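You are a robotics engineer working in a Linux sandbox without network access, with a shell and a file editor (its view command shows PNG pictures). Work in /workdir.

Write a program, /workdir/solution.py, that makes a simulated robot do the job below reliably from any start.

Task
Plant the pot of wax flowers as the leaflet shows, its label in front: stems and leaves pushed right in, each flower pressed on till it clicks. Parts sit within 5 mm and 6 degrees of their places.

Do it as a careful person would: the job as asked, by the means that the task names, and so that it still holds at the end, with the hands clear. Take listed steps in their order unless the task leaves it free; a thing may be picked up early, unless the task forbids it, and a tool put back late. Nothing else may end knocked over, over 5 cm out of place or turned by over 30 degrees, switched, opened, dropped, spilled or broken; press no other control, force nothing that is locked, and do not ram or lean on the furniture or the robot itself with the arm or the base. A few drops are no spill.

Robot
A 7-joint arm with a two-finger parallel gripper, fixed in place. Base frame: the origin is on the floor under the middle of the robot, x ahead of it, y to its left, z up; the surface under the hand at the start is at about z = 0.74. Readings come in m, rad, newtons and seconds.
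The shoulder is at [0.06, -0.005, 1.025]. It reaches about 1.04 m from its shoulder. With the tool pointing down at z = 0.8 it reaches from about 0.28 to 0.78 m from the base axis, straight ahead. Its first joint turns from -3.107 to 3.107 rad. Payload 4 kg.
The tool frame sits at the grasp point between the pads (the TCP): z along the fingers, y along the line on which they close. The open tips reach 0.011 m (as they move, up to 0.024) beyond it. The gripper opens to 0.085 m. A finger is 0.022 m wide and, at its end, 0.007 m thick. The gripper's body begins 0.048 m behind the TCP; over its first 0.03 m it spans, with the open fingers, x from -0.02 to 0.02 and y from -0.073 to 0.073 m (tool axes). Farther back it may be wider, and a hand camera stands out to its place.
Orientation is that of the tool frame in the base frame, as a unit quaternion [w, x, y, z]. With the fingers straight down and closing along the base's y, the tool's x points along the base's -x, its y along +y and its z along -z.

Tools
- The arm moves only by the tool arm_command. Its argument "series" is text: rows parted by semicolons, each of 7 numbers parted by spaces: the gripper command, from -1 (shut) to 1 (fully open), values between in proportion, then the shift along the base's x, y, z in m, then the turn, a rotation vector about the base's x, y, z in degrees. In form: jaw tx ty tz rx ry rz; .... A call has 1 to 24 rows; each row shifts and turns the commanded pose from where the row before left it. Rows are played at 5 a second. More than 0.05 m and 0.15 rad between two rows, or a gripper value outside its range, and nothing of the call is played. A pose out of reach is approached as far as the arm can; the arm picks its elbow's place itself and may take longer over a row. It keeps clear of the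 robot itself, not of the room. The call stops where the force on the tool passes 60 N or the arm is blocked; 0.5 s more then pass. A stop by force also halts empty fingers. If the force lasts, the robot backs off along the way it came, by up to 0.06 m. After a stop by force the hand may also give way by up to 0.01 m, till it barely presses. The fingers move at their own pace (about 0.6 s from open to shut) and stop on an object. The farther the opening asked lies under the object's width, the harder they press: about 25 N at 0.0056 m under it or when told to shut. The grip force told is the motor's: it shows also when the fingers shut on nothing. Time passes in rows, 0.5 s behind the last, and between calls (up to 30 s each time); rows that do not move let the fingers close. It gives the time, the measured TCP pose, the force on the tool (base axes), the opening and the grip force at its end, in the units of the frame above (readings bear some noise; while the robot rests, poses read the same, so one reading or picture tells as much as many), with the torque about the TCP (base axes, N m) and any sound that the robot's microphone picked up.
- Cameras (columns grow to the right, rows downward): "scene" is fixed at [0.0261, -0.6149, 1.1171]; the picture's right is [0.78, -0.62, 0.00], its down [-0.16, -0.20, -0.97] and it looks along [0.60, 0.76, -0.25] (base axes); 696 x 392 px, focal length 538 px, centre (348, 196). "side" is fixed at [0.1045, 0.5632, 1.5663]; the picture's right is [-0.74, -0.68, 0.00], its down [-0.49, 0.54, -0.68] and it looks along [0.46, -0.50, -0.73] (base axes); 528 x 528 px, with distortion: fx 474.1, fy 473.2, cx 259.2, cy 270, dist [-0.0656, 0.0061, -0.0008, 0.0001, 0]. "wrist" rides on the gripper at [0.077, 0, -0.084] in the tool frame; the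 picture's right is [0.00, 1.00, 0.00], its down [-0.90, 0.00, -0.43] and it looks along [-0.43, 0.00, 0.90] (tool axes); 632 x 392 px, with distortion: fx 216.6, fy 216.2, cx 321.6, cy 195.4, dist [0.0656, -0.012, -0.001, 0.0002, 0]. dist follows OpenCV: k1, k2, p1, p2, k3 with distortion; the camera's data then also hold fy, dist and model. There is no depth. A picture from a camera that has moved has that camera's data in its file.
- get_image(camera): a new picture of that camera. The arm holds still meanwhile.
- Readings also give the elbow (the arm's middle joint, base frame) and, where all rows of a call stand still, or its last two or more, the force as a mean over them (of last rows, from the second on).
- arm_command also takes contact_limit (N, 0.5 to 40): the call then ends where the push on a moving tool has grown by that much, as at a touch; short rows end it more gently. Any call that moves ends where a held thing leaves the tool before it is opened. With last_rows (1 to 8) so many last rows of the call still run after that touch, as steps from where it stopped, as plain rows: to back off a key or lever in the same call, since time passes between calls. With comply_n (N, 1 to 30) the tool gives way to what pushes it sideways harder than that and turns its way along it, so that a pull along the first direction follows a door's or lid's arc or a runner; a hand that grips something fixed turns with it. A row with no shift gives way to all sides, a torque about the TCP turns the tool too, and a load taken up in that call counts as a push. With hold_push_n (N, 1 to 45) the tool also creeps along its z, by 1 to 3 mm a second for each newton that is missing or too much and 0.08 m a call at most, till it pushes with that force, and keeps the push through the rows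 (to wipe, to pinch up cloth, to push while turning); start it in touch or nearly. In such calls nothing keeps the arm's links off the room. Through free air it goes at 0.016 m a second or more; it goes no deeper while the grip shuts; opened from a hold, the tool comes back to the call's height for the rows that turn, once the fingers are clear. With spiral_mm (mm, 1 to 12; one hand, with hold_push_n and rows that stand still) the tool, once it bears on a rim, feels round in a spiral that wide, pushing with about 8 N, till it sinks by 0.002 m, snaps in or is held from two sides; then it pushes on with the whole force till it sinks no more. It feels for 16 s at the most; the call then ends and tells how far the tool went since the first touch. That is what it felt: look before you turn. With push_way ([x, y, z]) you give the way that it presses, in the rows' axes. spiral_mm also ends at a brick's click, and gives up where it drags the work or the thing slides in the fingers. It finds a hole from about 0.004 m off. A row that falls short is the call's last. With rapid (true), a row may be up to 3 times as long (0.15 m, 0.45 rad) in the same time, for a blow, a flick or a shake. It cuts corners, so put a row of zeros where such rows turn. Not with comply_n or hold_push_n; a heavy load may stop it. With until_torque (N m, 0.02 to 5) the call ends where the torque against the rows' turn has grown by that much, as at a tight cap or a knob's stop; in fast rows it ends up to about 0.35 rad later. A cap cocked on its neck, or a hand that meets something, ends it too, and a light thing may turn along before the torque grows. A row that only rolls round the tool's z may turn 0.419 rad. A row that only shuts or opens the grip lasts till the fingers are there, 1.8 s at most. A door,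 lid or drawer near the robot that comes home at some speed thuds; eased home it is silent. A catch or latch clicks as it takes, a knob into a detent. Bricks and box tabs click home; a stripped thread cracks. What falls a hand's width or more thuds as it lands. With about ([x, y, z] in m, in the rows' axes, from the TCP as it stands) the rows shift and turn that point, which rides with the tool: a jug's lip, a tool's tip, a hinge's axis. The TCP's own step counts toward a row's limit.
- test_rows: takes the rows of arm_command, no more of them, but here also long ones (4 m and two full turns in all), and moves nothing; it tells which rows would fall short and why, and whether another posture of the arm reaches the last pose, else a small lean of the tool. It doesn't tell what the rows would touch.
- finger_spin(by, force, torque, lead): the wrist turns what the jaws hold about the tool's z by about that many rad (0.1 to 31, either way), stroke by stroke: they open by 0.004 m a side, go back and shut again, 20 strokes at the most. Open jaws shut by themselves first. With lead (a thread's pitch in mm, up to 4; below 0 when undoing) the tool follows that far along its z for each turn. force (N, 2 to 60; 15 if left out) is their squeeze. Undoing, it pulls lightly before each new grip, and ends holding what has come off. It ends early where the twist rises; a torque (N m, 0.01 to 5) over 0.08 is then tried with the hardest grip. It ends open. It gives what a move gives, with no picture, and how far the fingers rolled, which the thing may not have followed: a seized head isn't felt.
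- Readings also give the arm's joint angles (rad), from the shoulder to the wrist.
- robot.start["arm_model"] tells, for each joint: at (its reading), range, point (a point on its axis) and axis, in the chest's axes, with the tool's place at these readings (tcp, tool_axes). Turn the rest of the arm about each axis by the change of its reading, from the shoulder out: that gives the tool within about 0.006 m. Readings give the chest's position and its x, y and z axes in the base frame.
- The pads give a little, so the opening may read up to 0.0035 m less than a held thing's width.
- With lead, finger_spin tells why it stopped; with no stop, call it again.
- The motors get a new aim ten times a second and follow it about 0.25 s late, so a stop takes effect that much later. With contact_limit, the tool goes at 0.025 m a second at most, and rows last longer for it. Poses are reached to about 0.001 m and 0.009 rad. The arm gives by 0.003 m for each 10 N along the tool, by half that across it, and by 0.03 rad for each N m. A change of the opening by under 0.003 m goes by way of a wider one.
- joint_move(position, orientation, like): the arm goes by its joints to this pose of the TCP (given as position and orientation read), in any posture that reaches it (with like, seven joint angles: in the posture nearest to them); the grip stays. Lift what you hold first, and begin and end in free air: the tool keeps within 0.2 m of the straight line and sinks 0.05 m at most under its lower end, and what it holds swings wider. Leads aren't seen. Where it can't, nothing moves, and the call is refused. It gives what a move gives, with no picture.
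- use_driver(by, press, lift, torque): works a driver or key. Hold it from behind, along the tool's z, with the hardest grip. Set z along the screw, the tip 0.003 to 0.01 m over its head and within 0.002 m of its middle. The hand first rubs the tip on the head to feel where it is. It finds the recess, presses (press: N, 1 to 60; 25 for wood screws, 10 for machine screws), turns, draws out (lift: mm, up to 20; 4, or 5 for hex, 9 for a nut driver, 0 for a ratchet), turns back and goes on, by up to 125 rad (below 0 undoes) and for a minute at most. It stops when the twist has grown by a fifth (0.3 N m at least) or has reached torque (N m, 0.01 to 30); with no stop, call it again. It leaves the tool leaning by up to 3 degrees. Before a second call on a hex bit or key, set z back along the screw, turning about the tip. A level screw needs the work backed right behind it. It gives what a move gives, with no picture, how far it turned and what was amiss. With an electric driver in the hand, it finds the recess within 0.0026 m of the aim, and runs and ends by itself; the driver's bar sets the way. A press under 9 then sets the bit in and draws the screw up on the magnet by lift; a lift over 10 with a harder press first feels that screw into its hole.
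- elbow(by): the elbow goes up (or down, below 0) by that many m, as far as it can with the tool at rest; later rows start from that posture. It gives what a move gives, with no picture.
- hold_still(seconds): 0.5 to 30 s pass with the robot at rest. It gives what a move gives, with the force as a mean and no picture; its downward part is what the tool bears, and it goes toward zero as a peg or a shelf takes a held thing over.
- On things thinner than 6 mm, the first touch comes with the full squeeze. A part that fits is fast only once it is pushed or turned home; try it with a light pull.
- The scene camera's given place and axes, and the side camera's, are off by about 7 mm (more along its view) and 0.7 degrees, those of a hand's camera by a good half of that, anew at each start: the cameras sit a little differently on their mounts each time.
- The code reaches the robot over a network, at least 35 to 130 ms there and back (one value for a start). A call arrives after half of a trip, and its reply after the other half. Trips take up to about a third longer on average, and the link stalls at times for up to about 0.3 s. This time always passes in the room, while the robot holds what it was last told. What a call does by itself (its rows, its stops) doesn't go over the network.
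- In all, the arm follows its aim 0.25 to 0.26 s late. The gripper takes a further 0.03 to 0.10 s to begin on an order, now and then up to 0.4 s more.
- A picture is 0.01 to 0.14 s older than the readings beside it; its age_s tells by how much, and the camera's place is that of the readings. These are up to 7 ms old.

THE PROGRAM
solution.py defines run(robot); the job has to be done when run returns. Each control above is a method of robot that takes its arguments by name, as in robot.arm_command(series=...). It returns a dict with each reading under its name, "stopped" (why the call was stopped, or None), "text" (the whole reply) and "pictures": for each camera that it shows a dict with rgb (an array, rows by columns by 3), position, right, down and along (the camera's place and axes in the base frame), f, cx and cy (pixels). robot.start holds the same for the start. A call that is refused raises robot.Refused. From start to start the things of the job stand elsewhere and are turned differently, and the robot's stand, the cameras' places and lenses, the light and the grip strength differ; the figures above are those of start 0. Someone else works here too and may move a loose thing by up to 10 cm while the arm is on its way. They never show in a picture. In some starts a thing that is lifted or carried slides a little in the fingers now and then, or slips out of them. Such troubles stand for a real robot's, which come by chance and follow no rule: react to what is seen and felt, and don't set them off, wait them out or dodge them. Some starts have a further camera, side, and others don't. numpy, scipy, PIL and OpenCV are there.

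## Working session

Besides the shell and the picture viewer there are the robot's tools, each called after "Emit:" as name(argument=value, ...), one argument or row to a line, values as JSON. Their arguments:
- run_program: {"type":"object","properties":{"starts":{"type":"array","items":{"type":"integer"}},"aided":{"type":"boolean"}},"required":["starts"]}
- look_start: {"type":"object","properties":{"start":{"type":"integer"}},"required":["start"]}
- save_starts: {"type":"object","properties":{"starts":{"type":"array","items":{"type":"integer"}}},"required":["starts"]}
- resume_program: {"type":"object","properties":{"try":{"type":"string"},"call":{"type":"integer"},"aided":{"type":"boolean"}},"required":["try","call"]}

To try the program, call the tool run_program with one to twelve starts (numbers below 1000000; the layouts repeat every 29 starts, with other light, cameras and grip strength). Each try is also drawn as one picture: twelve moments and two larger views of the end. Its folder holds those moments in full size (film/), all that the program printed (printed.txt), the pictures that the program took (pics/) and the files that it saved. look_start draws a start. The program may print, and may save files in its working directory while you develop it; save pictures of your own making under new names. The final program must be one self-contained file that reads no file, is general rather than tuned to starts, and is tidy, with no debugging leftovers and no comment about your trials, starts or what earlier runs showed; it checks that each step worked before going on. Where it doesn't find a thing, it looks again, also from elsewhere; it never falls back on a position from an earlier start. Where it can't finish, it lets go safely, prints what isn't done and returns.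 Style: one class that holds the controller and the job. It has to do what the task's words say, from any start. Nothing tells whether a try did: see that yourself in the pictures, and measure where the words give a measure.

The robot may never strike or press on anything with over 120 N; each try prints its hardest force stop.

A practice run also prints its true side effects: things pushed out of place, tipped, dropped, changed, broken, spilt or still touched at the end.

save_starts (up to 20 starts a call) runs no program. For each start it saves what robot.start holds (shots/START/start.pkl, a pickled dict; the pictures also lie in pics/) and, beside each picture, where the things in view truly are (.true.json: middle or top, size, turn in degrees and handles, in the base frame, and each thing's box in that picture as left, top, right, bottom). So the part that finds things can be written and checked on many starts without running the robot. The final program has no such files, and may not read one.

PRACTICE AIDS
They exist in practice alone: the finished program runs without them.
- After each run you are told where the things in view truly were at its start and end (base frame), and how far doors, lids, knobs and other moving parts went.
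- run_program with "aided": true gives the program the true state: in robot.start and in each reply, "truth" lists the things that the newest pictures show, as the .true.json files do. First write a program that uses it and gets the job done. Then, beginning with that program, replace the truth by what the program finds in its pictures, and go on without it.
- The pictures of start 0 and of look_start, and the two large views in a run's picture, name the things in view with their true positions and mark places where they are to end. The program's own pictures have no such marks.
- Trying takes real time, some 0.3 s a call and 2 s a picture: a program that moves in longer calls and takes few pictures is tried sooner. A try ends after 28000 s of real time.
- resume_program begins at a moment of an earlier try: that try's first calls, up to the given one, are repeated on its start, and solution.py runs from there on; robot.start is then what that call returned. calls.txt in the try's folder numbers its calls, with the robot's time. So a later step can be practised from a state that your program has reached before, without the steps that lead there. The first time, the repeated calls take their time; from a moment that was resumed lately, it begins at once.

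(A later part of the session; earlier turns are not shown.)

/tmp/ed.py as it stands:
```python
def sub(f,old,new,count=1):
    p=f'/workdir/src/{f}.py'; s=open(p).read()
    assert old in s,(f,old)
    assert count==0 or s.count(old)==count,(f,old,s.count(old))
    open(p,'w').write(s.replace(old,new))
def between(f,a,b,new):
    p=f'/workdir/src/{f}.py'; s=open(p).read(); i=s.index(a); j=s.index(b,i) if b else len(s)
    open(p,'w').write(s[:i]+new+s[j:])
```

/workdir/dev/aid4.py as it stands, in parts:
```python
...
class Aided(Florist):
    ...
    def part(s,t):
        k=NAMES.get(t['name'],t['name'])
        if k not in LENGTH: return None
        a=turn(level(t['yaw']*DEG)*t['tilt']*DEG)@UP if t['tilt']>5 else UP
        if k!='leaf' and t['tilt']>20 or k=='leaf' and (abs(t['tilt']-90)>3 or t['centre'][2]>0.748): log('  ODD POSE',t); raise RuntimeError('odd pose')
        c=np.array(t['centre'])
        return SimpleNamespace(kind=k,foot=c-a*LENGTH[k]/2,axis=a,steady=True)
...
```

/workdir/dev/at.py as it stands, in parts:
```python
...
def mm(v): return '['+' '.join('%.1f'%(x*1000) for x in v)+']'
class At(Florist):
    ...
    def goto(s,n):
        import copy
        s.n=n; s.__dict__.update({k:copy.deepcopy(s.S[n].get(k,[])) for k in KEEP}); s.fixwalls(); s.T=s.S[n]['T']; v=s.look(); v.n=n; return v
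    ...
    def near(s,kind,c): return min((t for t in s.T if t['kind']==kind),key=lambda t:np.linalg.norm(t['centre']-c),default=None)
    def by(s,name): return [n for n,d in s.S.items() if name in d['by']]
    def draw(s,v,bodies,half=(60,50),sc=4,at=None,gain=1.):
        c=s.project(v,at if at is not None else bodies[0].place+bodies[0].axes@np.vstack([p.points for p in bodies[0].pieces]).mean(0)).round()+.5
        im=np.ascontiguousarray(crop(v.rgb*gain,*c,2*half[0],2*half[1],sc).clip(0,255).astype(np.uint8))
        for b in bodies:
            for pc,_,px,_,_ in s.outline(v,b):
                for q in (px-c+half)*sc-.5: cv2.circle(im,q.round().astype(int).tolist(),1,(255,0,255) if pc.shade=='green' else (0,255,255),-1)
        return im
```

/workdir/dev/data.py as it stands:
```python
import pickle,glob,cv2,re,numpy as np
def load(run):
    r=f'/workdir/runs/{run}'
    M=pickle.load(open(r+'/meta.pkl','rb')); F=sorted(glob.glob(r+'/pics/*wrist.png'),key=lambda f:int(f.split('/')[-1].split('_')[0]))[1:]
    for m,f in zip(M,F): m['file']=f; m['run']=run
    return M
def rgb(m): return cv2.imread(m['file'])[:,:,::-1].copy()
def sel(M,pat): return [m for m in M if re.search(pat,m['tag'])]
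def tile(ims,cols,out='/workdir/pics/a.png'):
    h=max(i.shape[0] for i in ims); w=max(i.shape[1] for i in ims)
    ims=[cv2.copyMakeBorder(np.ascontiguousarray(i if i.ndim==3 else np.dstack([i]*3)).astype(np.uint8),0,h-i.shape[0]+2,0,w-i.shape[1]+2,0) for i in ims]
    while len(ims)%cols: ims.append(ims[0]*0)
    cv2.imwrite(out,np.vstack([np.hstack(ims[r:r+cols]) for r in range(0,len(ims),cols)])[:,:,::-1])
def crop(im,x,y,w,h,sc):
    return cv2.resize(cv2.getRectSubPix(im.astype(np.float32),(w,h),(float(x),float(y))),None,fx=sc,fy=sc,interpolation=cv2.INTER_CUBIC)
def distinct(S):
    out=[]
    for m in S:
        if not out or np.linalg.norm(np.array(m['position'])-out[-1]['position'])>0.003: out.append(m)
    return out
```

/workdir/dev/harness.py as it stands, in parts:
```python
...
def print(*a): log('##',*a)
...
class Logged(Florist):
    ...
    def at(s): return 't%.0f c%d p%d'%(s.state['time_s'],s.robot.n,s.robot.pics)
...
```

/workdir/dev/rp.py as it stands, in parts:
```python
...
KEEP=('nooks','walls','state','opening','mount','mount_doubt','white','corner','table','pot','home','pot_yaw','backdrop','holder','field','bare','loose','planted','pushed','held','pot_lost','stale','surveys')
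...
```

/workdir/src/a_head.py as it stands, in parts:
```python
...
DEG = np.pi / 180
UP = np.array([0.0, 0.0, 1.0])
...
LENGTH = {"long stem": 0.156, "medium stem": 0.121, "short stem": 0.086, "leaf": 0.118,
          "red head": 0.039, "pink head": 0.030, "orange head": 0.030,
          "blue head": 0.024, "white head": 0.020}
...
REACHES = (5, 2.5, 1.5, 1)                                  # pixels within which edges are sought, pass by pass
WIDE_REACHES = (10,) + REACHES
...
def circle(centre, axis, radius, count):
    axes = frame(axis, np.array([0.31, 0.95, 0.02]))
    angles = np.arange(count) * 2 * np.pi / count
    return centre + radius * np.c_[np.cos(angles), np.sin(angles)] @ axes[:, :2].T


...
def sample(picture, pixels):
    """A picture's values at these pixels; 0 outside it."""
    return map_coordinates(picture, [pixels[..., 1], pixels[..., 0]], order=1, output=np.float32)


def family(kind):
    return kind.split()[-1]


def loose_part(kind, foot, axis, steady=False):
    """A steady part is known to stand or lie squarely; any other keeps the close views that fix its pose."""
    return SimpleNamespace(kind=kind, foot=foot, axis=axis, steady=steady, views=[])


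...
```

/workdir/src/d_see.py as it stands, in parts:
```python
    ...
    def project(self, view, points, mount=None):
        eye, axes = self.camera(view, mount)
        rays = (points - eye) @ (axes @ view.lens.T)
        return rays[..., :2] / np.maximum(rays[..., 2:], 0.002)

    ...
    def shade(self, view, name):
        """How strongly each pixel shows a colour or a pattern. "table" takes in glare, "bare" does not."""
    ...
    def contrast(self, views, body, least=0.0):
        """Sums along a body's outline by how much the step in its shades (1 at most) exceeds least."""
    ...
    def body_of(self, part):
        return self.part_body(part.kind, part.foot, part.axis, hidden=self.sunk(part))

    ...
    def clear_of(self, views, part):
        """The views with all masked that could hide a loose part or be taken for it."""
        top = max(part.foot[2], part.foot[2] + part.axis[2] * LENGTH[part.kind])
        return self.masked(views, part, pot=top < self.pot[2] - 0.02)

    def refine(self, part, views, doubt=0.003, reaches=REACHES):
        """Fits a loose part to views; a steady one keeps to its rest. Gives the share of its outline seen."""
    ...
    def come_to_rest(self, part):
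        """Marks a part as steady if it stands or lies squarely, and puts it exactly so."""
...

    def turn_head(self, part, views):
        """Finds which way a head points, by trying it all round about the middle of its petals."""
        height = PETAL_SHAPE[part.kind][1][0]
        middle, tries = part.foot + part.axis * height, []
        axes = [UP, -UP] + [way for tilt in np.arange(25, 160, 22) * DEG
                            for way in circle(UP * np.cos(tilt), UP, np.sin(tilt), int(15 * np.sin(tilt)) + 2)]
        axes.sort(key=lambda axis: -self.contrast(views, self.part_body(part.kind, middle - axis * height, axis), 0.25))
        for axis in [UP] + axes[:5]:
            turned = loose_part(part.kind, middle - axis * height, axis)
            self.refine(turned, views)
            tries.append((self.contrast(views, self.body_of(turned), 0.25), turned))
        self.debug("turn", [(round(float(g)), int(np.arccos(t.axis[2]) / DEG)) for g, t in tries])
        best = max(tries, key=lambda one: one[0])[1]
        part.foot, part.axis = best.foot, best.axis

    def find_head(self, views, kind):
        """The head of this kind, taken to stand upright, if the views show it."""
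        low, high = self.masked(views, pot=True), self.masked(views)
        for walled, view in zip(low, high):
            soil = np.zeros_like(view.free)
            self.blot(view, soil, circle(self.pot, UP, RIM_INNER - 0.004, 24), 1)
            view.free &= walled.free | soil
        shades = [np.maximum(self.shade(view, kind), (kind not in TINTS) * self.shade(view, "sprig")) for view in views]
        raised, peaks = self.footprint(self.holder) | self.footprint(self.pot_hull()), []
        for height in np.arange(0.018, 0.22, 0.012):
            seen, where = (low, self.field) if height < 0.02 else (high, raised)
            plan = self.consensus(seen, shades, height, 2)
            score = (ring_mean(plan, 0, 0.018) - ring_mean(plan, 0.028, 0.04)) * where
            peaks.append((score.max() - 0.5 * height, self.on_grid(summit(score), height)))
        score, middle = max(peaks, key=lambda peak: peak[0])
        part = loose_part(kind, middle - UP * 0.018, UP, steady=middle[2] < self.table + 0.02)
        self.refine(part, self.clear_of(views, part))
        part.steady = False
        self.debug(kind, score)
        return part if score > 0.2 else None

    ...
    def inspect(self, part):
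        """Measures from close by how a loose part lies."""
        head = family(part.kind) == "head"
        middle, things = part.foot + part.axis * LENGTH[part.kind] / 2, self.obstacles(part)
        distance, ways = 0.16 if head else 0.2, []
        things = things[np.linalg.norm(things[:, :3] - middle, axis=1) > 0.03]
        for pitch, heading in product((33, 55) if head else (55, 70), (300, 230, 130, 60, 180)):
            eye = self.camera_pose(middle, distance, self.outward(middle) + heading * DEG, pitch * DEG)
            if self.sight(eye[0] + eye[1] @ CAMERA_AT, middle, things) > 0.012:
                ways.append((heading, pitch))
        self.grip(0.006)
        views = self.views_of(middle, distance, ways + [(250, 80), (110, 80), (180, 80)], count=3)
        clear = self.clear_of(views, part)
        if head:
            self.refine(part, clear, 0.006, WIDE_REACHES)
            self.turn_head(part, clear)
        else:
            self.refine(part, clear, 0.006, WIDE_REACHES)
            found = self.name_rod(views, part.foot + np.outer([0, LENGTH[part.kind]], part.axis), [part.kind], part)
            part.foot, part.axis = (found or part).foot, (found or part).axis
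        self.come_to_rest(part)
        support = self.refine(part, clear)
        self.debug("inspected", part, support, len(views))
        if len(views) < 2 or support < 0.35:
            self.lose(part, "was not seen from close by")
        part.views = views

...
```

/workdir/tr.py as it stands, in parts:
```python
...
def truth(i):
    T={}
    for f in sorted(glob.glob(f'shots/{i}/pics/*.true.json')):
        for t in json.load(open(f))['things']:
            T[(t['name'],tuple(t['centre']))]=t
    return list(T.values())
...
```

Emit:
run_program(
  starts=[2011,2012,2013,2014,2015,2016],
  aided=true,
)

```text
start 2011: the program ran to its end; ended at 1165 s after 760 calls; force stops 0; side effects: none; picture: runs/040_start2011/film.png
truly, at the start (base frame, m): clay flower pot middle [0.706, 0.124, 0.777], turned 14.0 degrees; short stem middle [0.566, 0.355, 0.789], turned -67.0 degrees; short stem middle [0.585, 0.309, 0.789], turned -67.0 degrees; medium stem middle [0.608, 0.4, 0.806], turned -67.0 degrees; medium stem middle [0.627, 0.354, 0.806], turned -67.0 degrees; long stem middle [0.59, 0.447, 0.824], turned -67.0 degrees; leaf pick middle [0.68, 0.279, 0.745], turned 134.0 degrees; leaf pick middle [0.519, 0.062, 0.745], turned 89.0 degrees; pink peony head middle [0.547, -0.297, 0.755], turned 68.0 degrees; blue blossom head middle [0.803, -0.236, 0.752], turned -56.0 degrees; orange succulent head middle [0.756, -0.096, 0.755], turned 177.0 degrees; white daisy head middle [0.722, -0.013, 0.75], turned -146.0 degrees; red rose head middle [0.671, -0.164, 0.759], turned -28.0 degrees; stem holder middle [0.591, 0.366, 0.756], turned -67.0 degrees
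truly, at the end (base frame, m): clay flower pot middle [0.69, 0.121, 0.777], turned -79.0 degrees; short stem middle [0.672, 0.094, 0.824], turned -159.0 degrees; short stem middle [0.664, 0.138, 0.824], turned -56.0 degrees; medium stem middle [0.721, 0.1, 0.841], turned -91.0 degrees; medium stem middle [0.711, 0.151, 0.841], turned -112.0 degrees; long stem middle [0.689, 0.119, 0.86], turned -86.0 degrees; leaf pick middle [0.68, 0.175, 0.838], turned 101.0 degrees; leaf pick middle [0.701, 0.066, 0.838], turned 103.0 degrees; pink peony head middle [0.652, 0.146, 0.875], turned 137.0 degrees; blue blossom head middle [0.665, 0.082, 0.871], turned -17.0 degrees; orange succulent head middle [0.722, 0.168, 0.908], turned 174.0 degrees; white daisy head middle [0.736, 0.09, 0.903], turned 82.0 degrees; red rose head middle [0.686, 0.118, 0.951], turned 21.0 degrees; flower pot leaflet middle [0.969, 0.11, 0.873], turned -90.0 degrees; stem holder middle [0.591, 0.366, 0.756], turned -67.0 degrees

start 2012: the program ran to its end; ended at 1396 s after 897 calls; force stops 0; side effects: none; picture: runs/040_start2012/film.png
truly, at the start (base frame, m): clay flower pot middle [0.65, 0.01, 0.777], turned -90.0 degrees; short stem middle [0.671, 0.26, 0.789], turned -85.0 degrees; short stem middle [0.676, 0.21, 0.789], turned -85.0 degrees; medium stem middle [0.725, 0.29, 0.806], turned -85.0 degrees; medium stem middle [0.729, 0.24, 0.806], turned -85.0 degrees; long stem middle [0.722, 0.341, 0.824], turned -85.0 degrees; leaf pick middle [0.529, 0.133, 0.745], turned -24.0 degrees; leaf pick middle [0.697, 0.114, 0.745], turned -90.0 degrees; pink peony head middle [0.465, -0.203, 0.755], turned -95.0 degrees; blue blossom head middle [0.466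, -0.045, 0.752], turned 162.0 degrees; orange succulent head middle [0.507, -0.298, 0.755], turned -115.0 degrees; white daisy head middle [0.651, -0.158, 0.75], turned -32.0 degrees; red rose head middle [0.66, -0.344, 0.759], turned 14.0 degrees
truly, at the end (base frame, m): clay flower pot middle [0.65, 0.01, 0.777], turned -90.0 degrees; short stem middle [0.627, -0.013, 0.824], turned -170.0 degrees; short stem middle [0.627, 0.033, 0.824], turned -68.0 degrees; medium stem middle [0.676, -0.016, 0.841], turned -84.0 degrees; medium stem middle [0.676, 0.036, 0.841], turned -114.0 degrees; long stem middle [0.65, 0.009, 0.86], turned -85.0 degrees; leaf pick middle [0.65, 0.065, 0.838], turned -89.0 degrees; leaf pick middle [0.65, -0.045, 0.838], turned 91.0 degrees; pink peony head middle [0.617, 0.043, 0.875], turned -35.0 degrees; blue blossom head middle [0.617, -0.022, 0.872], turned 134.0 degrees; orange succulent head middle [0.69, 0.049, 0.908], turned -114.0 degrees; white daisy head middle [0.689, -0.029, 0.903], turned 32.0 degrees; red rose head middle [0.65, 0.01, 0.951], turned 34.0 degrees; flower pot leaflet middle [0.906, -0.025, 0.873], turned -91.0 degrees; stem holder middle [0.699, 0.263, 0.756], turned -85.0 degrees

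start 2013: the program ran to its end; ended at 2370 s after 1472 calls; force stops 0; side effects: none; picture: runs/040_start2013/film.png
truly, at the start (base frame, m): clay flower pot middle [0.596, 0.144, 0.777], turned -178.0 degrees; short stem middle [0.582, 0.345, 0.789], turned -90.0 degrees; short stem middle [0.582, 0.295, 0.789], turned -90.0 degrees; medium stem middle [0.638, 0.37, 0.806], turned -90.0 degrees; medium stem middle [0.638, 0.32, 0.806], turned -90.0 degrees; long stem middle [0.64, 0.421, 0.824], turned -90.0 degrees; leaf pick middle [0.431, 0.324, 0.745], turned -173.0 degrees; leaf pick middle [0.582, 0.524, 0.745], turned 57.0 degrees; pink peony head middle [0.66, 0.005, 0.755], turned 18.0 degrees; blue blossom head middle [0.706, 0.13, 0.752], turned 76.0 degrees; orange succulent head middle [0.446, 0.096, 0.755], turned 167.0 degrees; white daisy head middle [0.434, -0.225, 0.75], turned -125.0 degrees; red rose head middle [0.713, -0.115, 0.759], turned 33.0 degrees
truly, at the end (base frame, m): clay flower pot middle [0.601, 0.147, 0.777], turned -72.0 degrees; short stem middle [0.586, 0.118, 0.824], turned -172.0 degrees; short stem middle [0.572, 0.162, 0.824], turned -40.0 degrees; medium stem middle [0.634, 0.13, 0.841], turned -106.0 degrees; medium stem middle [0.618, 0.18, 0.841], turned -106.0 degrees; long stem middle [0.603, 0.148, 0.86], turned -85.0 degrees; leaf pick middle [0.584, 0.199, 0.838], turned 108.0 degrees; leaf pick middle [0.617, 0.094, 0.838], turned 106.0 degrees; pink peony head middle [0.559, 0.168, 0.875], turned 68.0 degrees; blue blossom head middle [0.58, 0.107, 0.872], turned 137.0 degrees; orange succulent head middle [0.627, 0.197, 0.908], turned 72.0 degrees; white daisy head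 middle [0.65, 0.122, 0.903], turned 13.0 degrees; red rose head middle [0.606, 0.149, 0.951], turned 7.0 degrees; flower pot leaflet middle [0.869, 0.11, 0.873], turned -90.0 degrees; stem holder middle [0.61, 0.345, 0.756], turned -90.0 degrees

start 2014: the program ran to its end; ended at 1635 s after 977 calls; force stops 0; side effects: none; picture: runs/040_start2014/film.png
truly, at the start (base frame, m): clay flower pot middle [0.63, 0.232, 0.777], turned 10.0 degrees; short stem middle [0.493, 0.425, 0.789], turned -92.0 degrees; short stem middle [0.491, 0.375, 0.789], turned -92.0 degrees; medium stem middle [0.55, 0.448, 0.806], turned -92.0 degrees; medium stem middle [0.548, 0.398, 0.806], turned -92.0 degrees; long stem middle [0.553, 0.498, 0.824], turned -92.0 degrees; leaf pick middle [0.666, 0.374, 0.745], turned -72.0 degrees; leaf pick middle [0.699, 0.526, 0.745], turned -20.0 degrees; pink peony head middle [0.431, -0.155, 0.755], turned -136.0 degrees; blue blossom head middle [0.56, 0.049, 0.752], turned 159.0 degrees; orange succulent head middle [0.664, -0.019, 0.755], turned 59.0 degrees; white daisy head middle [0.452, 0.207, 0.75], turned -7.0 degrees; red rose head middle [0.575, -0.095, 0.759], turned -45.0 degrees
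truly, at the end (base frame, m): clay flower pot middle [0.639, 0.235, 0.777], turned -68.0 degrees; short stem middle [0.61, 0.248, 0.824], turned -60.0 degrees; short stem middle [0.626, 0.206, 0.824], turned -87.0 degrees; medium stem middle [0.673, 0.221, 0.841], turned -112.0 degrees; medium stem middle [0.654, 0.269, 0.841], turned -148.0 degrees; long stem middle [0.639, 0.235, 0.86], turned -82.0 degrees; leaf pick middle [0.667, 0.374, 0.745], turned -71.0 degrees; leaf pick middle [0.699, 0.526, 0.745], turned -20.0 degrees; pink peony head middle [0.596, 0.254, 0.875], turned -35.0 degrees; blue blossom head middle [0.62, 0.194, 0.872], turned 150.0 degrees; orange succulent head middle [0.664, -0.019, 0.755], turned 59.0 degrees; white daisy head middle [0.42, 0.413, 0.75], turned 177.0 degrees; red rose head middle [0.575, -0.095, 0.759], turned -45.0 degrees; stem holder middle [0.521, 0.424, 0.756], turned -92.0 degrees

start 2015: the program ran to its end; ended at 1617 s after 996 calls; force stops 0; side effects: none; picture: runs/040_start2015/film.png
truly, at the start (base frame, m): clay flower pot middle [0.622, -0.133, 0.777], turned -115.0 degrees; short stem middle [0.535, 0.189, 0.789], turned -103.0 degrees; short stem middle [0.524, 0.14, 0.789], turned -103.0 degrees; medium stem middle [0.596, 0.2, 0.806], turned -103.0 degrees; medium stem middle [0.584, 0.152, 0.806], turned -103.0 degrees; long stem middle [0.609, 0.249, 0.824], turned -103.0 degrees; leaf pick middle [0.718, 0.273, 0.745], turned -2.0 degrees; leaf pick middle [0.54, -0.02, 0.745], turned -34.0 degrees; pink peony head middle [0.379, -0.345, 0.755], turned -113.0 degrees; blue blossom head middle [0.564, -0.284, 0.752], turned -156.0 degrees; orange succulent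 head middle [0.673, -0.461, 0.755], turned 140.0 degrees; white daisy head middle [0.663, -0.361, 0.75], turned -122.0 degrees; red rose head middle [0.474, -0.098, 0.759], turned -174.0 degrees
truly, at the end (base frame, m): clay flower pot middle [0.604, -0.054, 0.777], turned -97.0 degrees; short stem middle [0.584, -0.029, 0.824], turned -128.0 degrees; short stem middle [0.579, -0.074, 0.824], turned 57.0 degrees; medium stem middle [0.627, -0.083, 0.841], turned -152.0 degrees; medium stem middle [0.633, -0.031, 0.841], turned 24.0 degrees; long stem middle [0.606, -0.052, 0.86], turned -91.0 degrees; leaf pick middle [0.611, 0.001, 0.838], turned -98.0 degrees; leaf pick middle [0.598, -0.109, 0.838], turned 81.0 degrees; pink peony head middle [0.575, -0.017, 0.875], turned -56.0 degrees; blue blossom head middle [0.568, -0.082, 0.871], turned 173.0 degrees; orange succulent head middle [0.649, -0.019, 0.908], turned -155.0 degrees; white daisy head middle [0.638, -0.097, 0.903], turned 63.0 degrees; red rose head middle [0.608, -0.051, 0.951], turned 167.0 degrees; flower pot leaflet middle [0.83, -0.068, 0.873], turned -89.0 degrees; stem holder middle [0.563, 0.182, 0.756], turned -103.0 degrees

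start 2016: the program ran to its end; ended at 1805 s after 1082 calls; force stops 0; side effects: none; picture: runs/040_start2016/film.png
truly, at the start (base frame, m): clay flower pot middle [0.599, 0.103, 0.777], turned -79.0 degrees; short stem middle [0.606, 0.34, 0.789], turned -121.0 degrees; short stem middle [0.581, 0.297, 0.789], turned -121.0 degrees; medium stem middle [0.667, 0.333, 0.806], turned -121.0 degrees; medium stem middle [0.641, 0.29, 0.806], turned -121.0 degrees; long stem middle [0.694, 0.375, 0.824], turned -121.0 degrees; leaf pick middle [0.64, 0.154, 0.745], turned -130.0 degrees; leaf pick middle [0.485, 0.043, 0.745], turned -171.0 degrees; pink peony head middle [0.475, -0.13, 0.755], turned 173.0 degrees; blue blossom head middle [0.592, -0.139, 0.752], turned 49.0 degrees; orange succulent head middle [0.645, -0.287, 0.755], turned 9.0 degrees; white daisy head middle [0.622, -0.015, 0.75], turned 33.0 degrees; red rose head middle [0.675, -0.156, 0.759], turned -115.0 degrees
truly, at the end (base frame, m): clay flower pot middle [0.6, 0.098, 0.777], turned -82.0 degrees; short stem middle [0.581, 0.073, 0.824], turned 153.0 degrees; short stem middle [0.575, 0.118, 0.824], turned -149.0 degrees; medium stem middle [0.63, 0.076, 0.841], turned 6.0 degrees; medium stem middle [0.622, 0.128, 0.841], turned -173.0 degrees; long stem middle [0.6, 0.098, 0.86], turned -52.0 degrees; leaf pick middle [0.494, 0.21, 0.745], turned -84.0 degrees; leaf pick middle [0.557, -0.23, 0.745], turned -115.0 degrees; pink peony head middle [0.475, -0.13, 0.755], turned 173.0 degrees; blue blossom head middle [0.527, -0.01, 0.751], turned 179.0 degrees; orange succulent head middle [0.645, -0.287, 0.755], turned 9.0 degrees; white daisy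 head middle [0.622, -0.015, 0.75], turned 33.0 degrees; red rose head middle [0.675, -0.156, 0.759], turned -115.0 degrees
```

```bash
cd /workdir; for d in runs/040_*; do echo "== $d"; grep -E '##|!!|END|Error|found.*False' $d/log.txt | grep -v 'The pot is planted' | cut -c1-125 | uniq | head -34; done
```

```text
== runs/040_start2011
!! DROP leaf from pot [ 0.04 -0.14  0.12] t881 c596 p173
    blade leaf 0.27 top off [5.4 -1.6 -1.8] err !![101.8 -0.4 44.0] tilt 28/26 t906 c613 p176
## Setback: the leaf is not in its socket.
END t1165 c760 p216
== runs/040_start2012
!! DROP white head from pot [ 0.03 -0.14  0.08] t469 c335 p103
## Setback: the white head is not in the hand.
    white head False [ 0.624 -0.169  0.74 ] !![0.1 -0.8 0.0] tilt 0/178 yaw -172
  inspected white head False !![-41.4 -8.5 20.3] tilt 128/0 0.06 3 t627 c421 p129
## Setback: the white head was not seen from close by.
  !! stop t1058 c686 p205 the held thing left the tool; the commanded pose is now the measured one
!! DROP leaf from pot [0.02 0.28 0.13] t1058 c686 p205
    blade leaf 0.26 top off [5.0 -0.7 -0.8] err !![101.5 -0.8 44.8] tilt 28/26 t1084 c702 p208
## Setback: the leaf is not in its socket.
!! DROP leaf from pot [0.04 0.28 0.15] t1177 c761 p229
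    blade leaf 0.27 top off [4.8 1.3 -0.8] err !![101.1 -0.3 45.0] tilt 28/26 t1204 c777 p232
## Setback: the leaf is not in its socket.
END t1396 c897 p268
== runs/040_start2013
!! DROP pink head from pot [ 0.04 -0.09  0.14] t405 c295 p93
## Setback: the pink head is not in the hand.
    pink head False [0.609 0.08  0.74 ] !![-1.3 6.3 -2.0] tilt 0/57 yaw 80
!! DROP pink head from pot [-0.   -0.06  0.2 ] t642 c437 p139
## Setback: the pink head is not in the hand.
    pink head False [ 0.683 -0.093  0.74 ] !![2.5 -4.6 -3.0] tilt 0/59 yaw 119
    pink head False [ 0.665 -0.07   0.74 ] !![2.4 0.4 -3.0] tilt 0/51 yaw 107
!! DROP orange head from pot [-0.06  0.02  0.32] t1093 c708 p218
## Setback: the orange head is not in the hand.
    orange head False [0.428 0.248 0.74 ] !![1.7 -0.4 2.0] tilt 0/157 yaw -49
  inspected orange head False !![24.7 13.2 6.6] tilt 84/148 yaw -65 0.19 3 t1251 c797 p244
## Setback: the orange head was not seen from close by.
    orange head False [0.462 0.312 0.74 ] !![0.2 -0.2 1.0] tilt 0/148 yaw 20
  inspected orange head False !![14.0 14.8 1.2] tilt 67/157 yaw 61 0.26 3 t1396 c879 p270
## Setback: the orange head was not seen from close by.
    orange head False [0.377 0.403 0.74 ] !![1.9 -2.5 2.0] tilt 0/157 yaw 147
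  !! stop t1516 c949 p293 the held thing left the tool; the commanded pose is now the measured one
## Setback: the orange head is not in the hand.
    orange head False [0.328 0.466 0.74 ] !![-3.1 2.1 -3.0] tilt 0/52 yaw -45
## Setback: the red head has slid in the fingers.
!! DROP leaf from pot [-0.07  0.36  0.04] t1974 c1233 p373
## Setback: the leaf is not in the hand.
!! DROP leaf from pot [0.03 0.13 0.21] t2080 c1296 p394
    blade leaf 0.18 top off [3.4 0.8 -0.4] err !![100.1 -0.4 45.3] tilt 27/26 t2104 c1313 p397
## Setback: the leaf is not in its socket.
END t2370 c1472 p440
== runs/040_start2014
!! DROP short stem from pot [-0.13  0.13  0.11] t261 c180 p57
    verify short stem 0.01 top off [0.0 0.0 0.0] err !![-181.3 85.8 4.1] tilt 14/87 yaw 22 t268 c185 p58
    verify short stem 0.08 top off [-0.3 -0.3 -0.5] err !![-181.4 85.6 3.6] tilt 14/87 yaw 21 t282 c191 p60
    verify short stem 0.04 top off [-0.2 -0.2 -0.0] err !![-181.4 85.7 4.1] tilt 14/87 yaw 21 t306 c198 p62
## Setback: the short stem is not in its place.
!! DROP white head from pot [-0.05  0.03  0.18] t855 c540 p159
## Setback: the white head is not in the hand.
    white head False [0.554 0.357 0.764] !![4.1 -4.6 -13.5] tilt 4/45
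  inspected white head False !![6.1 -1.8 -5.2] tilt 63/45 0.52 3 t950 c597 p178
    tracked !![-1.0 5.9 4.9] tilt 67/45 0.47 moved 1.1 t957 c600 p179
    tracked !![-1.0 7.3 5.3] tilt 71/45 0.32 moved 1.3 t958 c602 p180
    tracked !![1.2 11.0 8.2] tilt 67/45 0.24 moved 5.2 t963 c607 p181
!! DROP white head from pot [-0.    0.08  0.15] t1057 c655 p192
## Setback: the white head is not in the hand.
    white head False [0.705 0.325 0.74 ] !![-3.5 0.5 -4.0] tilt 0/47 yaw -147
!! DROP white head from pot [0.06 0.12 0.1 ] t1300 c794 p235
## Setback: the white head is not in the hand.
    white head False [0.722 0.373 0.74 ] !![-5.1 -2.6 -4.0] tilt 0/47 yaw -162
  inspected white head True !![-4.9 -5.7 -4.0] tilt 0/47 yaw -162 0.27 3 t1399 c848 p254
## Setback: the white head was not seen from close by.
    white head False [0.723 0.372 0.74 ] !![-4.3 -3.9 -4.0] tilt 0/47 yaw -162
  inspected white head True !![-4.8 -5.6 -4.0] tilt 0/47 yaw -162 0.28 3 t1496 c901 p273
## Setback: the white head was not seen from close by.
    white head False [0.723 0.372 0.74 ] !![-3.9 -4.0 -4.0] tilt 0/47 yaw -162
    tracked !![-1.7 -0.7 -4.2] tilt 58/47 yaw -120 0.92 moved 1.3 t1606 c960 p294
    tracked !![-1.4 -1.0 -3.1] tilt 65/47 yaw -117 0.66 moved 2.4 t1610 c964 p295
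## Not done: white head (back right); orange head (back left); red head (centre); leaf (left); leaf (right).
END t1636 c977 p296
== runs/040_start2015
    short stem True [0.539 0.2   0.746] !![2.3 3.9 -0.6] tilt 9/0
## Setback: the pot could not be measured.
!! DROP short stem from pot [-0.07  0.17  0.16] t454 c287 p97
    verify short stem 0.20 top off [0.5 0.1 0.2] err !![-146.9 45.7 -26.8] tilt 14/0 t460 c292 p98
    verify short stem 0.01 top off [0.1 0.0 -0.0] err !![-147.1 45.7 -27.1] tilt 14/0 t476 c298 p100
    verify short stem 0.04 top off [-0.1 0.0 0.1] err !![-147.1 45.7 -27.0] tilt 14/0 t499 c305 p102
## Setback: the short stem is not in its place.
!! DROP white head from pot [ 0.06 -0.23  0.09] t938 c581 p182
## Setback: the white head is not in the hand.
    white head False [ 0.692 -0.317  0.74 ] !![1.5 0.1 -4.0] tilt 0/49 yaw -160
    tracked !![1.7 1.1 -0.4] tilt 37/49 yaw 164 0.93 moved 0.9 t1061 c641 p202
END t1617 c996 p288
== runs/040_start2016
!! DROP leaf from pot [-0.03  0.17  0.11] t129 c75 p29
## Setback: the leaf is not in the hand.
!! DROP long stem from pot [0.05 0.1  0.27] t281 c171 p62
    verify long stem 0.09 top off [0.4 0.1 -0.0] err !![116.9 -79.0 114.9] tilt 0/89 yaw 93 t287 c176 p63
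    verify long stem 0.07 top off [-0.5 3.1 -0.6] err !![116.5 -77.6 114.4] tilt 1/89 yaw 171 t304 c181 p65
    verify long stem 0.07 top off [0.9 0.6 -0.1] err !![117.1 -78.8 114.9] tilt 0/89 yaw 106 t326 c188 p67
## Setback: the long stem is not in its place.
  inspected long stem True !![-8.1 23.5 0.0] tilt 89/89 yaw -160 0.10 3 t444 c256 p91
## Setback: the long stem was not seen from close by.
!! DROP medium stem from pot [0.05 0.14 0.19] t607 c373 p131
    verify medium stem 0.05 top off [-0.1 0.1 -0.0] err !![33.8 -36.2 8.5] tilt 14/15 t612 c378 p132
    verify medium stem 0.09 top off [-0.3 -0.0 -0.2] err !![33.7 -36.2 8.3] tilt 14/15 t625 c384 p134
    verify medium stem 0.07 top off [0.9 -0.1 0.1] err !![34.2 -36.2 8.6] tilt 15/15 t648 c391 p136
## Setback: the medium stem is not in its place.
!! DROP blue head from pot [-0.04 -0.05  0.19] t950 c591 p196
## Setback: the blue head is not in the hand.
    blue head False [0.588 0.024 0.74 ] !![12.3 3.7 -2.0] tilt 0/67 yaw 10
  inspected blue head False !![6.4 4.1 0.4] tilt 48/67 yaw -3 0.64 3 t1040 c648 p215
    tracked !![-2.2 -0.5 3.6] tilt 56/67 yaw 25 0.94 moved 5.6 t1046 c652 p216
!! DROP blue head from pot [-0.04 -0.08  0.12] t1188 c737 p242
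## Setback: the blue head is not in the hand.
    blue head False [ 0.525 -0.002  0.74 ] !![-1.8 8.0 1.0] tilt 0/175 yaw -89
  inspected blue head False !![-0.1 1.7 15.5] tilt 1/175 yaw -36 0.30 3 t1287 c796 p261
## Setback: the blue head was not seen from close by.
    blue head False [ 0.525 -0.002  0.74 ] !![-2.0 7.5 1.0] tilt 0/175 yaw -89
  inspected blue head False !![-0.2 2.1 15.4] tilt 3/175 yaw 42 0.29 3 t1382 c852 p280
## Setback: the blue head was not seen from close by.
    blue head False [ 0.525 -0.     0.74 ] !![-2.0 9.8 1.0] tilt 0/175 yaw -89
  inspected blue head False !![-3.8 7.6 9.2] tilt 63/175 yaw 37 0.38 3 t1478 c907 p299
    tracked !![-4.5 1.8 -8.0] tilt 67/175 yaw 42 0.41 moved 4.1 t1514 c912 p300
    blue head False [ 0.527 -0.004  0.74 ] !![-0.2 6.1 1.0] tilt 0/175 yaw -89
  inspected blue head False !![-0.1 1.8 15.5] tilt 2/175 yaw 128 0.30 3 t1613 c969 p319
## Setback: the blue head was not seen from close by.
    blue head False [ 0.525 -0.002  0.74 ] !![-1.8 7.5 1.0] tilt 0/175 yaw -89
```

```bash
cd /workdir; grep -E '##|!!|END' runs/040_start2016/log.txt | cut -c1-125 | tail -8; (python dev/rp.py 040_start2012 040_start2013 040_start2015 &  python dev/rp.py 040_start2014 040_start2016; wait) 2>&1 | tail; grep -l 'inspected .* head False' runs/0[23]*/log.txt
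```

```text
    blue head False [ 0.525 -0.002  0.74 ] !![-1.8 7.5 1.0] tilt 0/175 yaw -89
  inspected blue head False !![-0.1 2.1 15.2] tilt 2/175 yaw 59 0.31 3 t1706 c1025 p338
## Setback: the blue head was not seen from close by.
    blue head False [ 0.525 -0.002  0.74 ] !![-1.6 8.0 1.0] tilt 0/175 yaw -89
  inspected blue head False !![-0.2 1.6 15.4] tilt 5/175 yaw 101 0.32 3 t1801 c1080 p357
## Setback: the blue head was not seen from close by.
## Not done: blue head (front right); pink head (front left); white head (back right); orange head (back left); red head (cen
END t1805 c1082 p357
040_start2012 268 68
040_start2013 440 155
040_start2015 288 94
040_start2014 296 110
040_start2016 357 289
runs/032_start1/log.txt
runs/033_start11/log.txt
runs/033_start12/log.txt
runs/033_start7/log.txt
runs/033_start8/log.txt
runs/036_start25/log.txt
```

```bash
cd /workdir; (python dev/rp.py 032_start1 033_start11 & python dev/rp.py 033_start12; wait) 2>&1 | tail -3
cat > dev/heads.py <<'EOF'
"""Collects the close inspections of heads: state, views, prior, truth."""
exec(open('dev/at.py').read())
import copy
C=[]
for run in sys.argv[1:]:
    s=At(run); N=[n for n in s.by('inspect')]; groups=[]
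    for n in N:
        if groups and groups[-1][-1]==n-1 and len(groups[-1])<3: groups[-1].append(n)
        else: groups.append([n])
    for g in groups:
        V=[s.goto(n) for n in g]
        if len(V)<2: continue
        def aim(p): return sum(np.linalg.norm(s.project(v,p.foot+p.axis*LENGTH[p.kind]/2)-[321,195]) for v in V)
        p=min(s.loose,key=aim)
        if family(p.kind)!='head': continue
        T=[]
        for n in g: s.T=s.S[n]['T']; T.append(s.near(p.kind,p.foot))
        T=[t for t in T if t]
        if not T: continue
        moved=np.ptp([t['centre'] for t in T],axis=0).max(); t=T[-1]
        if np.linalg.norm(t['centre']-p.foot)>0.05: continue
        C.append(dict(run=run,g=g,V=V,p=p,t=t,moved=moved,d={k:getattr(s,k) for k in KEEP}))
pickle.dump(C,open('/tmp/heads.pkl','wb'))
for i,c in enumerate(C):
    if c['t']['tilt']>3: print(i,c['run'],c['g'][0],c['p'].kind,c['t']['tilt'],c['t']['yaw'],c['t']['centre'],'moved %.0f'%(c['moved']*1000))
print(len(C))
EOF
python dev/heads.py 040_start2012 040_start2013 040_start2014 040_start2015 040_start2016 032_start1 033_start11 033_start12 033_start7 033_start8
```

```text
033_start12 230 61
032_start1 255 64
033_start11 224 56
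3 040_start2012 120 white head 178 -98.0 [0.624, -0.168, 0.75] moved 0
10 040_start2013 110 pink head 57 10.0 [0.61, 0.074, 0.757] moved 0
12 040_start2013 156 pink head 59 -29.0 [0.68, -0.088, 0.758] moved 0
13 040_start2013 176 pink head 51 -17.0 [0.663, -0.07, 0.758] moved 0
17 040_start2013 235 orange head 157 139.0 [0.426, 0.248, 0.753] moved 0
18 040_start2013 261 orange head 148 70.0 [0.462, 0.312, 0.754] moved 0
19 040_start2013 268 orange head 157 -57.0 [0.375, 0.405, 0.753] moved 0
20 040_start2013 287 orange head 157 -57.0 [0.375, 0.405, 0.753] moved 0
21 040_start2013 310 orange head 52 135.0 [0.331, 0.464, 0.758] moved 0
27 040_start2014 143 white head 47 -23.0 [0.458, 0.209, 0.755] moved 0
29 040_start2014 176 white head 45 160.0 [0.55, 0.361, 0.787] moved 0
31 040_start2014 209 white head 47 -123.0 [0.709, 0.325, 0.754] moved 0
33 040_start2014 252 white head 47 -108.0 [0.727, 0.376, 0.754] moved 0
34 040_start2014 271 white head 47 -108.0 [0.727, 0.376, 0.754] moved 0
35 040_start2014 290 white head 47 -108.0 [0.727, 0.376, 0.754] moved 0
39 040_start2015 199 white head 49 -110.0 [0.69, -0.317, 0.754] moved 0
44 040_start2016 213 blue head 67 80.0 [0.576, 0.02, 0.754] moved 0
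46 040_start2016 259 blue head 175 179.0 [0.527, -0.01, 0.751] moved 0
47 040_start2016 278 blue head 175 179.0 [0.527, -0.01, 0.751] moved 0
48 040_start2016 297 blue head 175 179.0 [0.527, -0.01, 0.751] moved 0
49 040_start2016 317 blue head 175 179.0 [0.527, -0.01, 0.751] moved 0
50 040_start2016 336 blue head 175 179.0 [0.527, -0.01, 0.751] moved 0
51 040_start2016 355 blue head 175 179.0 [0.527, -0.01, 0.751] moved 0
55 032_start1 150 white head 178 111.0 [0.587, -0.049, 0.75] moved 0
63 033_start11 130 pink head 51 -124.0 [0.396, -0.186, 0.758] moved 0
71 033_start12 123 white head 48 130.0 [0.552, -0.126, 0.755] moved 0
82 033_start8 110 pink head 51 48.0 [0.567, -0.564, 0.758] moved 0
87
```

```bash
cd /workdir; cat > /tmp/h1.py <<'EOF'
exec(open('dev/at.py').read())
C=pickle.load(open('/tmp/heads.pkl','rb')); s=At('040_start2012'); ims=[]
for i in map(int,sys.argv[1:]):
    c=C[i]; s.__dict__.update(c['d'])
    for v in (c['V']+c['V'])[:3]:
        im=s.draw(v,[],half=(45,40),sc=3,at=np.array(c['t']['centre']),gain=1.2); cv2.putText(im,str(i),(5,18),0,.6,(255,255,0),2); ims.append(im)
tile(ims,6,'pics/a.png')
EOF
python /tmp/h1.py 3 17 18 29 33 44 46 55 12 21
```

```text
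(no output)
```

View /workdir/pics/a.png

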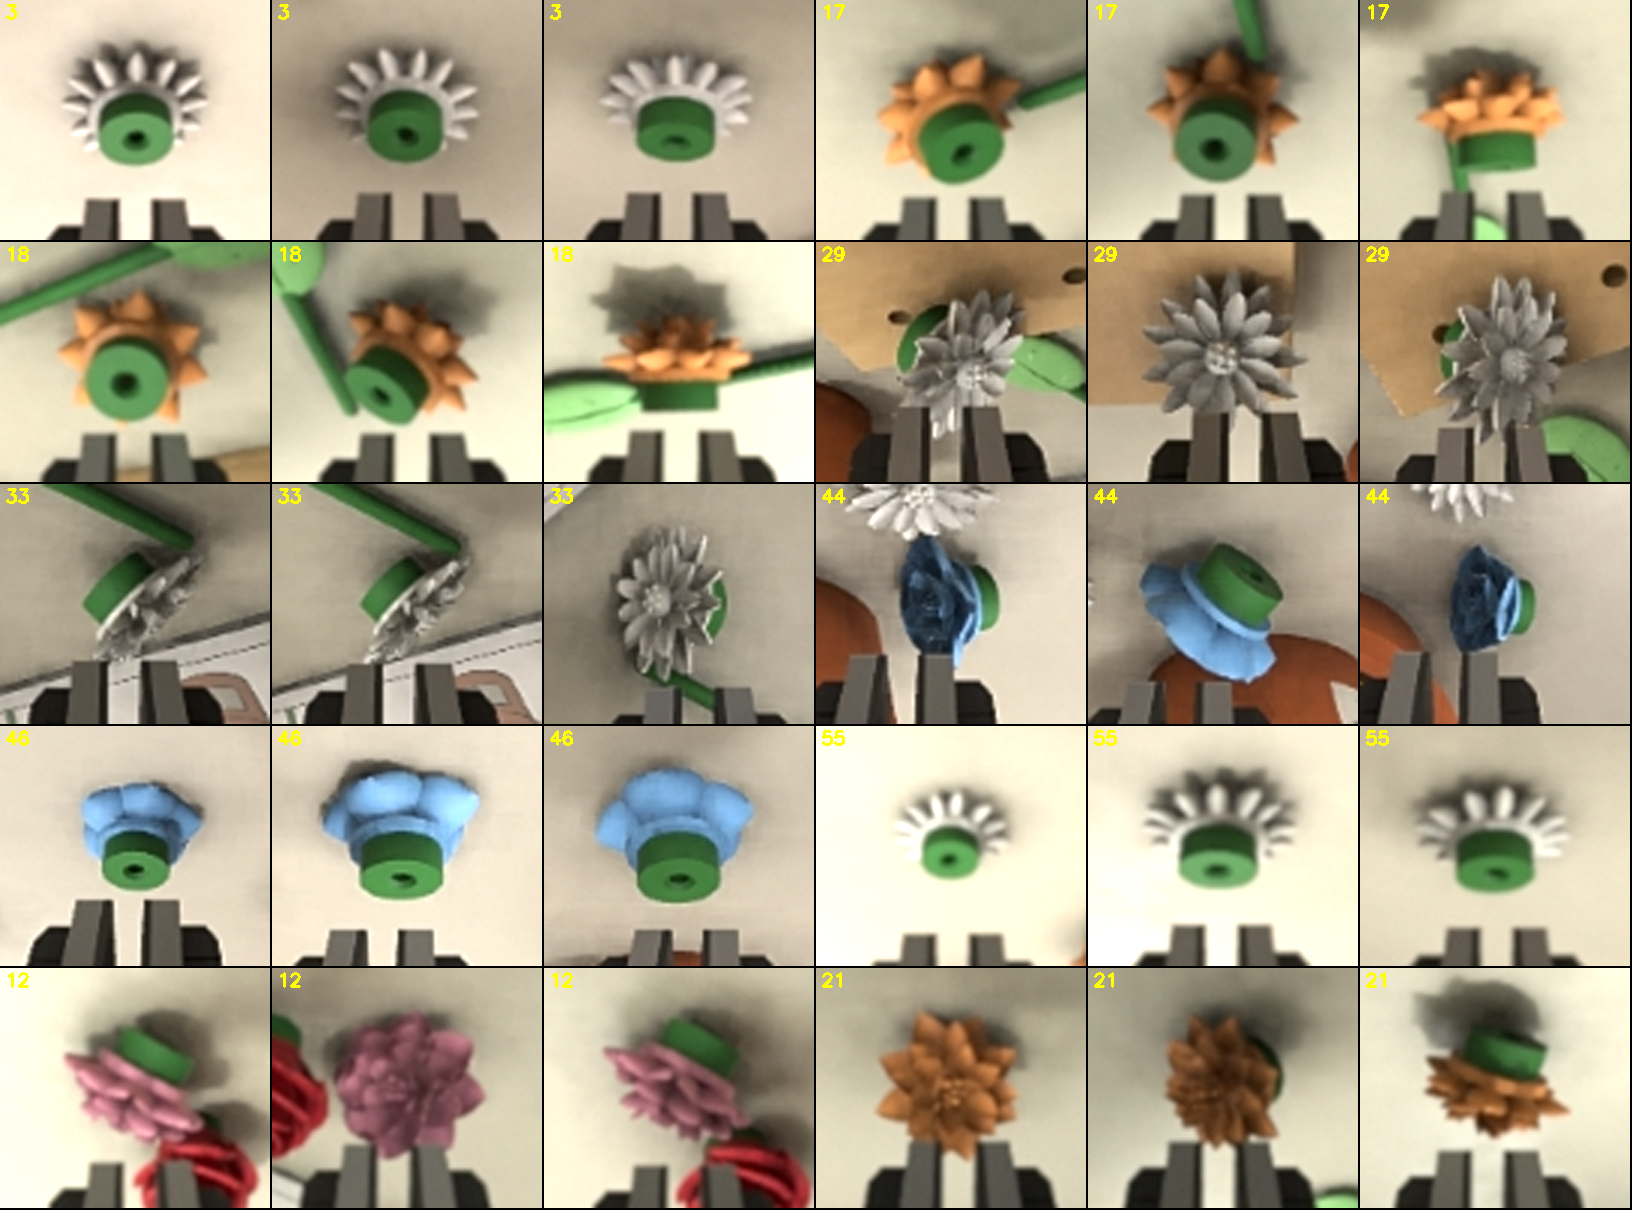

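```bash
cd /workdir; cat > /tmp/h2.py <<'EOF'
exec(open('dev/at.py').read())
import copy,time
C=pickle.load(open('/tmp/heads.pkl','rb')); s=At('040_start2012')
def middle(s,part,views):
    points=part.foot+part.axis*LENGTH[part.kind]/2+0.003*np.mgrid[-11:12,-11:12,-11:12].reshape(3,-1).T
    w=(points[:,2]>s.table)*1.0
    for v in views:
        px=s.project(v,points)
        shown=np.maximum(sample(s.shade(v,part.kind),px),sample(s.shade(v,'sprig'),px))
        w*=np.where(sample(v.free,px)>0.5,shown,0.4)+0.01
    return np.average(points,axis=0,weights=w**2)
E=[]
for i,c in enumerate(C):
    s.__dict__.update(c['d']); p=c['p']; t=c['t']
    V=s.clear_of(c['V'],p); m=middle(s,p,V); e=m-t['centre']; e0=p.foot+p.axis*LENGTH[p.kind]/2-t['centre']
    if t['tilt']>3: print(i,p.kind,t['tilt'],mm(e0),mm(e))
    else: E.append((p.kind,e))
for k in LENGTH:
    e=np.array([x for kk,x in E if kk==k])
    if len(e): print(k,len(e),mm(e.mean(0)),mm(np.abs(e-e.mean(0)).max(0)))
EOF
python /tmp/h2.py
```

```text
3 white head 178 [0.1 -0.8 0.0] [-1.7 -0.8 -0.1]
10 pink head 57 [-1.3 6.3 -2.0] [1.6 -0.2 0.2]
12 pink head 59 [2.5 -4.6 -3.0] [0.4 0.4 -0.1]
13 pink head 51 [2.4 0.4 -3.0] [0.5 -0.5 -0.4]
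17 orange head 157 [1.7 -0.4 2.0] [-1.0 0.5 2.1]
18 orange head 148 [0.2 -0.2 1.0] [0.6 0.1 0.8]
19 orange head 157 [17.7 25.9 9.5] [1.4 1.8 2.1]
20 orange head 157 [1.9 -2.5 2.0] [0.5 -1.1 1.8]
21 orange head 52 [-3.1 2.1 -3.0] [0.2 0.1 -1.6]
27 white head 47 [-4.3 -0.8 -5.0] [4.0 -3.2 2.5]
29 white head 45 [4.1 -4.6 -13.5] [2.2 2.0 1.6]
31 white head 47 [-3.5 0.5 -4.0] [-0.1 -1.8 1.8]
33 white head 47 [-5.1 -2.6 -4.0] [0.2 -1.1 6.8]
34 white head 47 [-4.3 -3.9 -4.0] [-0.2 -0.3 6.6]
35 white head 47 [-3.9 -4.0 -4.0] [-0.2 -1.1 7.6]
39 white head 49 [1.5 0.1 -4.0] [1.3 -1.0 4.8]
44 blue head 67 [12.3 3.7 -2.0] [2.5 -0.1 0.5]
46 blue head 175 [-1.8 8.0 1.0] [1.3 -0.8 0.5]
47 blue head 175 [-2.0 7.5 1.0] [1.4 -0.7 0.5]
48 blue head 175 [-2.0 9.8 1.0] [1.3 -0.8 0.5]
49 blue head 175 [-0.2 6.1 1.0] [1.3 -0.9 0.5]
50 blue head 175 [-1.8 7.5 1.0] [1.2 -0.4 0.4]
51 blue head 175 [-1.6 8.0 1.0] [1.3 -0.8 0.5]
55 white head 178 [-0.3 -0.4 0.0] [-2.4 1.5 -0.4]
63 pink head 51 [-1.5 -4.0 -3.0] [-0.5 -0.6 0.2]
71 white head 48 [1.0 -0.4 -5.0] [-1.4 3.1 2.5]
82 pink head 51 [0.5 -9.4 -3.0] [-2.5 -0.9 0.3]
red head 9 [-0.1 -0.0 3.0] [1.0 0.8 0.6]
pink head 14 [-0.1 -0.4 1.7] [1.6 1.6 0.8]
orange head 9 [0.1 -0.1 -0.0] [1.1 1.5 0.5]
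blue head 11 [0.3 -0.4 5.1] [1.4 1.5 0.8]
white head 17 [-1.1 -0.5 5.0] [8.5 5.4 1.5]
```

```bash
cd /workdir; cat > /tmp/e1.py <<'EOF'
exec(open('/tmp/ed.py').read())
between('d_see','''    def turn_head(''','''    def find_head(''','''    def head_middle(self, part, views):
        """The middle of the space near a head that shows its colours in all views."""
        points = part.foot + part.axis * LENGTH[part.kind] / 2 + 0.003 * np.mgrid[-11:12, -11:12, -11:12].reshape(3, -1).T
        weights = (points[:, 2] > self.table) + 1e-6
        for view in views:
            pixels = self.project(view, points)
            shown = sample(np.maximum(self.shade(view, part.kind), self.shade(view, "sprig")), pixels)
            weights *= np.where(sample(view.free, pixels) > 0.5, shown, 0.4) + 0.01
        return np.average(points, axis=0, weights=weights ** 2)

    def turn_head(self, part, views):
        """Finds which way a head points, by trying it all round about its middle."""
        def gain(head):
            return self.contrast(views, self.body_of(head), 0.25)

        middle = self.head_middle(part, views)
        axes = [UP, -UP] + [way for tilt in np.arange(25, 160, 26) * DEG
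                            for way in circle(UP * np.cos(tilt), UP, np.sin(tilt), int(12 * np.sin(tilt)) + 1)]
        heads = [loose_part(part.kind, middle - axis * 0.6 * LENGTH[part.kind], axis) for axis in axes] + [part]
        for count, reaches in ((len(heads), (8, 4)), (8, REACHES), (3, REACHES)):
            heads = sorted(heads, key=gain, reverse=True)[:count]
            for head in heads:
                self.refine(head, views, reaches=reaches)
        best = max(heads, key=gain)
        part.foot, part.axis = best.foot, best.axis

''')
sub('d_see','''        if head:
            self.refine(part, clear, 0.006, WIDE_REACHES)
            self.turn_head(part, clear)
''','''        if head:
            self.turn_head(part, clear)
''')
EOF
python /tmp/e1.py; cat > /tmp/h3.py <<'EOF'
exec(open('dev/at.py').read())
import copy,time
C=pickle.load(open('/tmp/heads.pkl','rb')); s=At('040_start2012'); k=int(sys.argv[1]); ims=[]
only=[int(x) for x in sys.argv[2:]]
for i,c in enumerate(C):
    if (only and i not in only) or (not only and i%2!=k): continue
    s.__dict__.update(c['d']); p=c['p']; t=c['t']; t0=time.time()
    V=s.clear_of(c['V'],p); s.turn_head(p,V); s.come_to_rest(p); su=s.refine(p,V)
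    e=p.foot+p.axis*LENGTH[p.kind]/2-t['centre']; tl=np.degrees(np.arccos(p.axis[2]))
    bad=np.linalg.norm(e)>0.003 or abs(tl-t['tilt'])>7 or su<0.45
    if bad or t['tilt']>3: print('!!' if bad else '  ',i,p.kind,'%.0f/%d'%(tl,t['tilt']),mm(e),'%.2f'%su,p.steady,'%.1fs'%(time.time()-t0))
    if only: ims+=[s.draw(v,[s.body_of(p)],half=(45,40),sc=3,at=np.array(t['centre']),gain=1.2) for v in V]
if only: tile(ims,6,'pics/a.png')
EOF
export OMP_NUM_THREADS=1; (python /tmp/h3.py 0 > /tmp/o0 & python /tmp/h3.py 1 > /tmp/o1; wait); cat /tmp/o0 /tmp/o1 | sort -k1.3n
```

```text
   3 white head 175/178 [-0.2 -0.3 -1.0] 0.79 False 0.9s
   10 pink head 52/57 [0.6 0.6 0.1] 0.91 False 0.8s
   12 pink head 55/59 [0.7 -0.5 -0.5] 0.96 False 1.0s
   13 pink head 50/51 [0.8 -0.5 -1.1] 0.93 False 1.0s
!! 17 orange head 144/157 [0.2 -1.8 0.7] 0.78 False 1.1s
   18 orange head 150/148 [-0.5 0.0 0.0] 0.82 False 0.9s
   19 orange head 155/157 [0.5 -1.2 0.1] 0.89 False 0.9s
   20 orange head 155/157 [0.1 -1.1 -0.3] 0.88 False 1.0s
   21 orange head 52/52 [0.2 0.5 -0.7] 0.88 False 0.9s
   27 white head 44/47 [-0.0 -1.8 1.7] 0.74 False 0.9s
!! 29 white head 52/45 [5.0 -2.8 -2.9] 0.53 False 0.9s
!! 31 white head 40/47 [-1.0 -1.0 3.2] 0.80 False 1.0s
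!! 33 white head 55/47 [0.4 -0.6 -1.8] 0.77 False 0.8s
   34 white head 54/47 [-0.0 -0.3 -1.7] 0.77 False 0.9s
!! 35 white head 55/47 [0.1 -0.7 -2.0] 0.76 False 0.9s
   39 white head 43/49 [0.6 -1.2 0.8] 0.87 False 0.8s
   44 blue head 68/67 [0.1 0.1 0.9] 0.95 False 0.8s
   46 blue head 174/175 [1.1 0.5 -0.1] 0.94 False 0.9s
   47 blue head 173/175 [0.8 0.9 -0.1] 0.95 False 0.9s
   48 blue head 174/175 [1.1 0.2 0.5] 0.94 False 0.9s
   49 blue head 174/175 [1.0 1.2 -0.4] 0.96 False 0.9s
   50 blue head 174/175 [0.9 1.3 -0.6] 0.96 False 0.9s
   51 blue head 173/175 [1.0 0.3 0.1] 0.96 False 0.9s
   55 white head 174/178 [-0.8 0.6 -0.8] 0.73 False 0.9s
   63 pink head 51/51 [-0.8 -0.6 -0.1] 0.94 False 0.8s
!! 71 white head 39/48 [-0.4 1.2 2.5] 0.72 False 0.8s
!! 82 pink head 42/51 [-1.1 -1.2 -0.5] 0.92 False 0.8s
```

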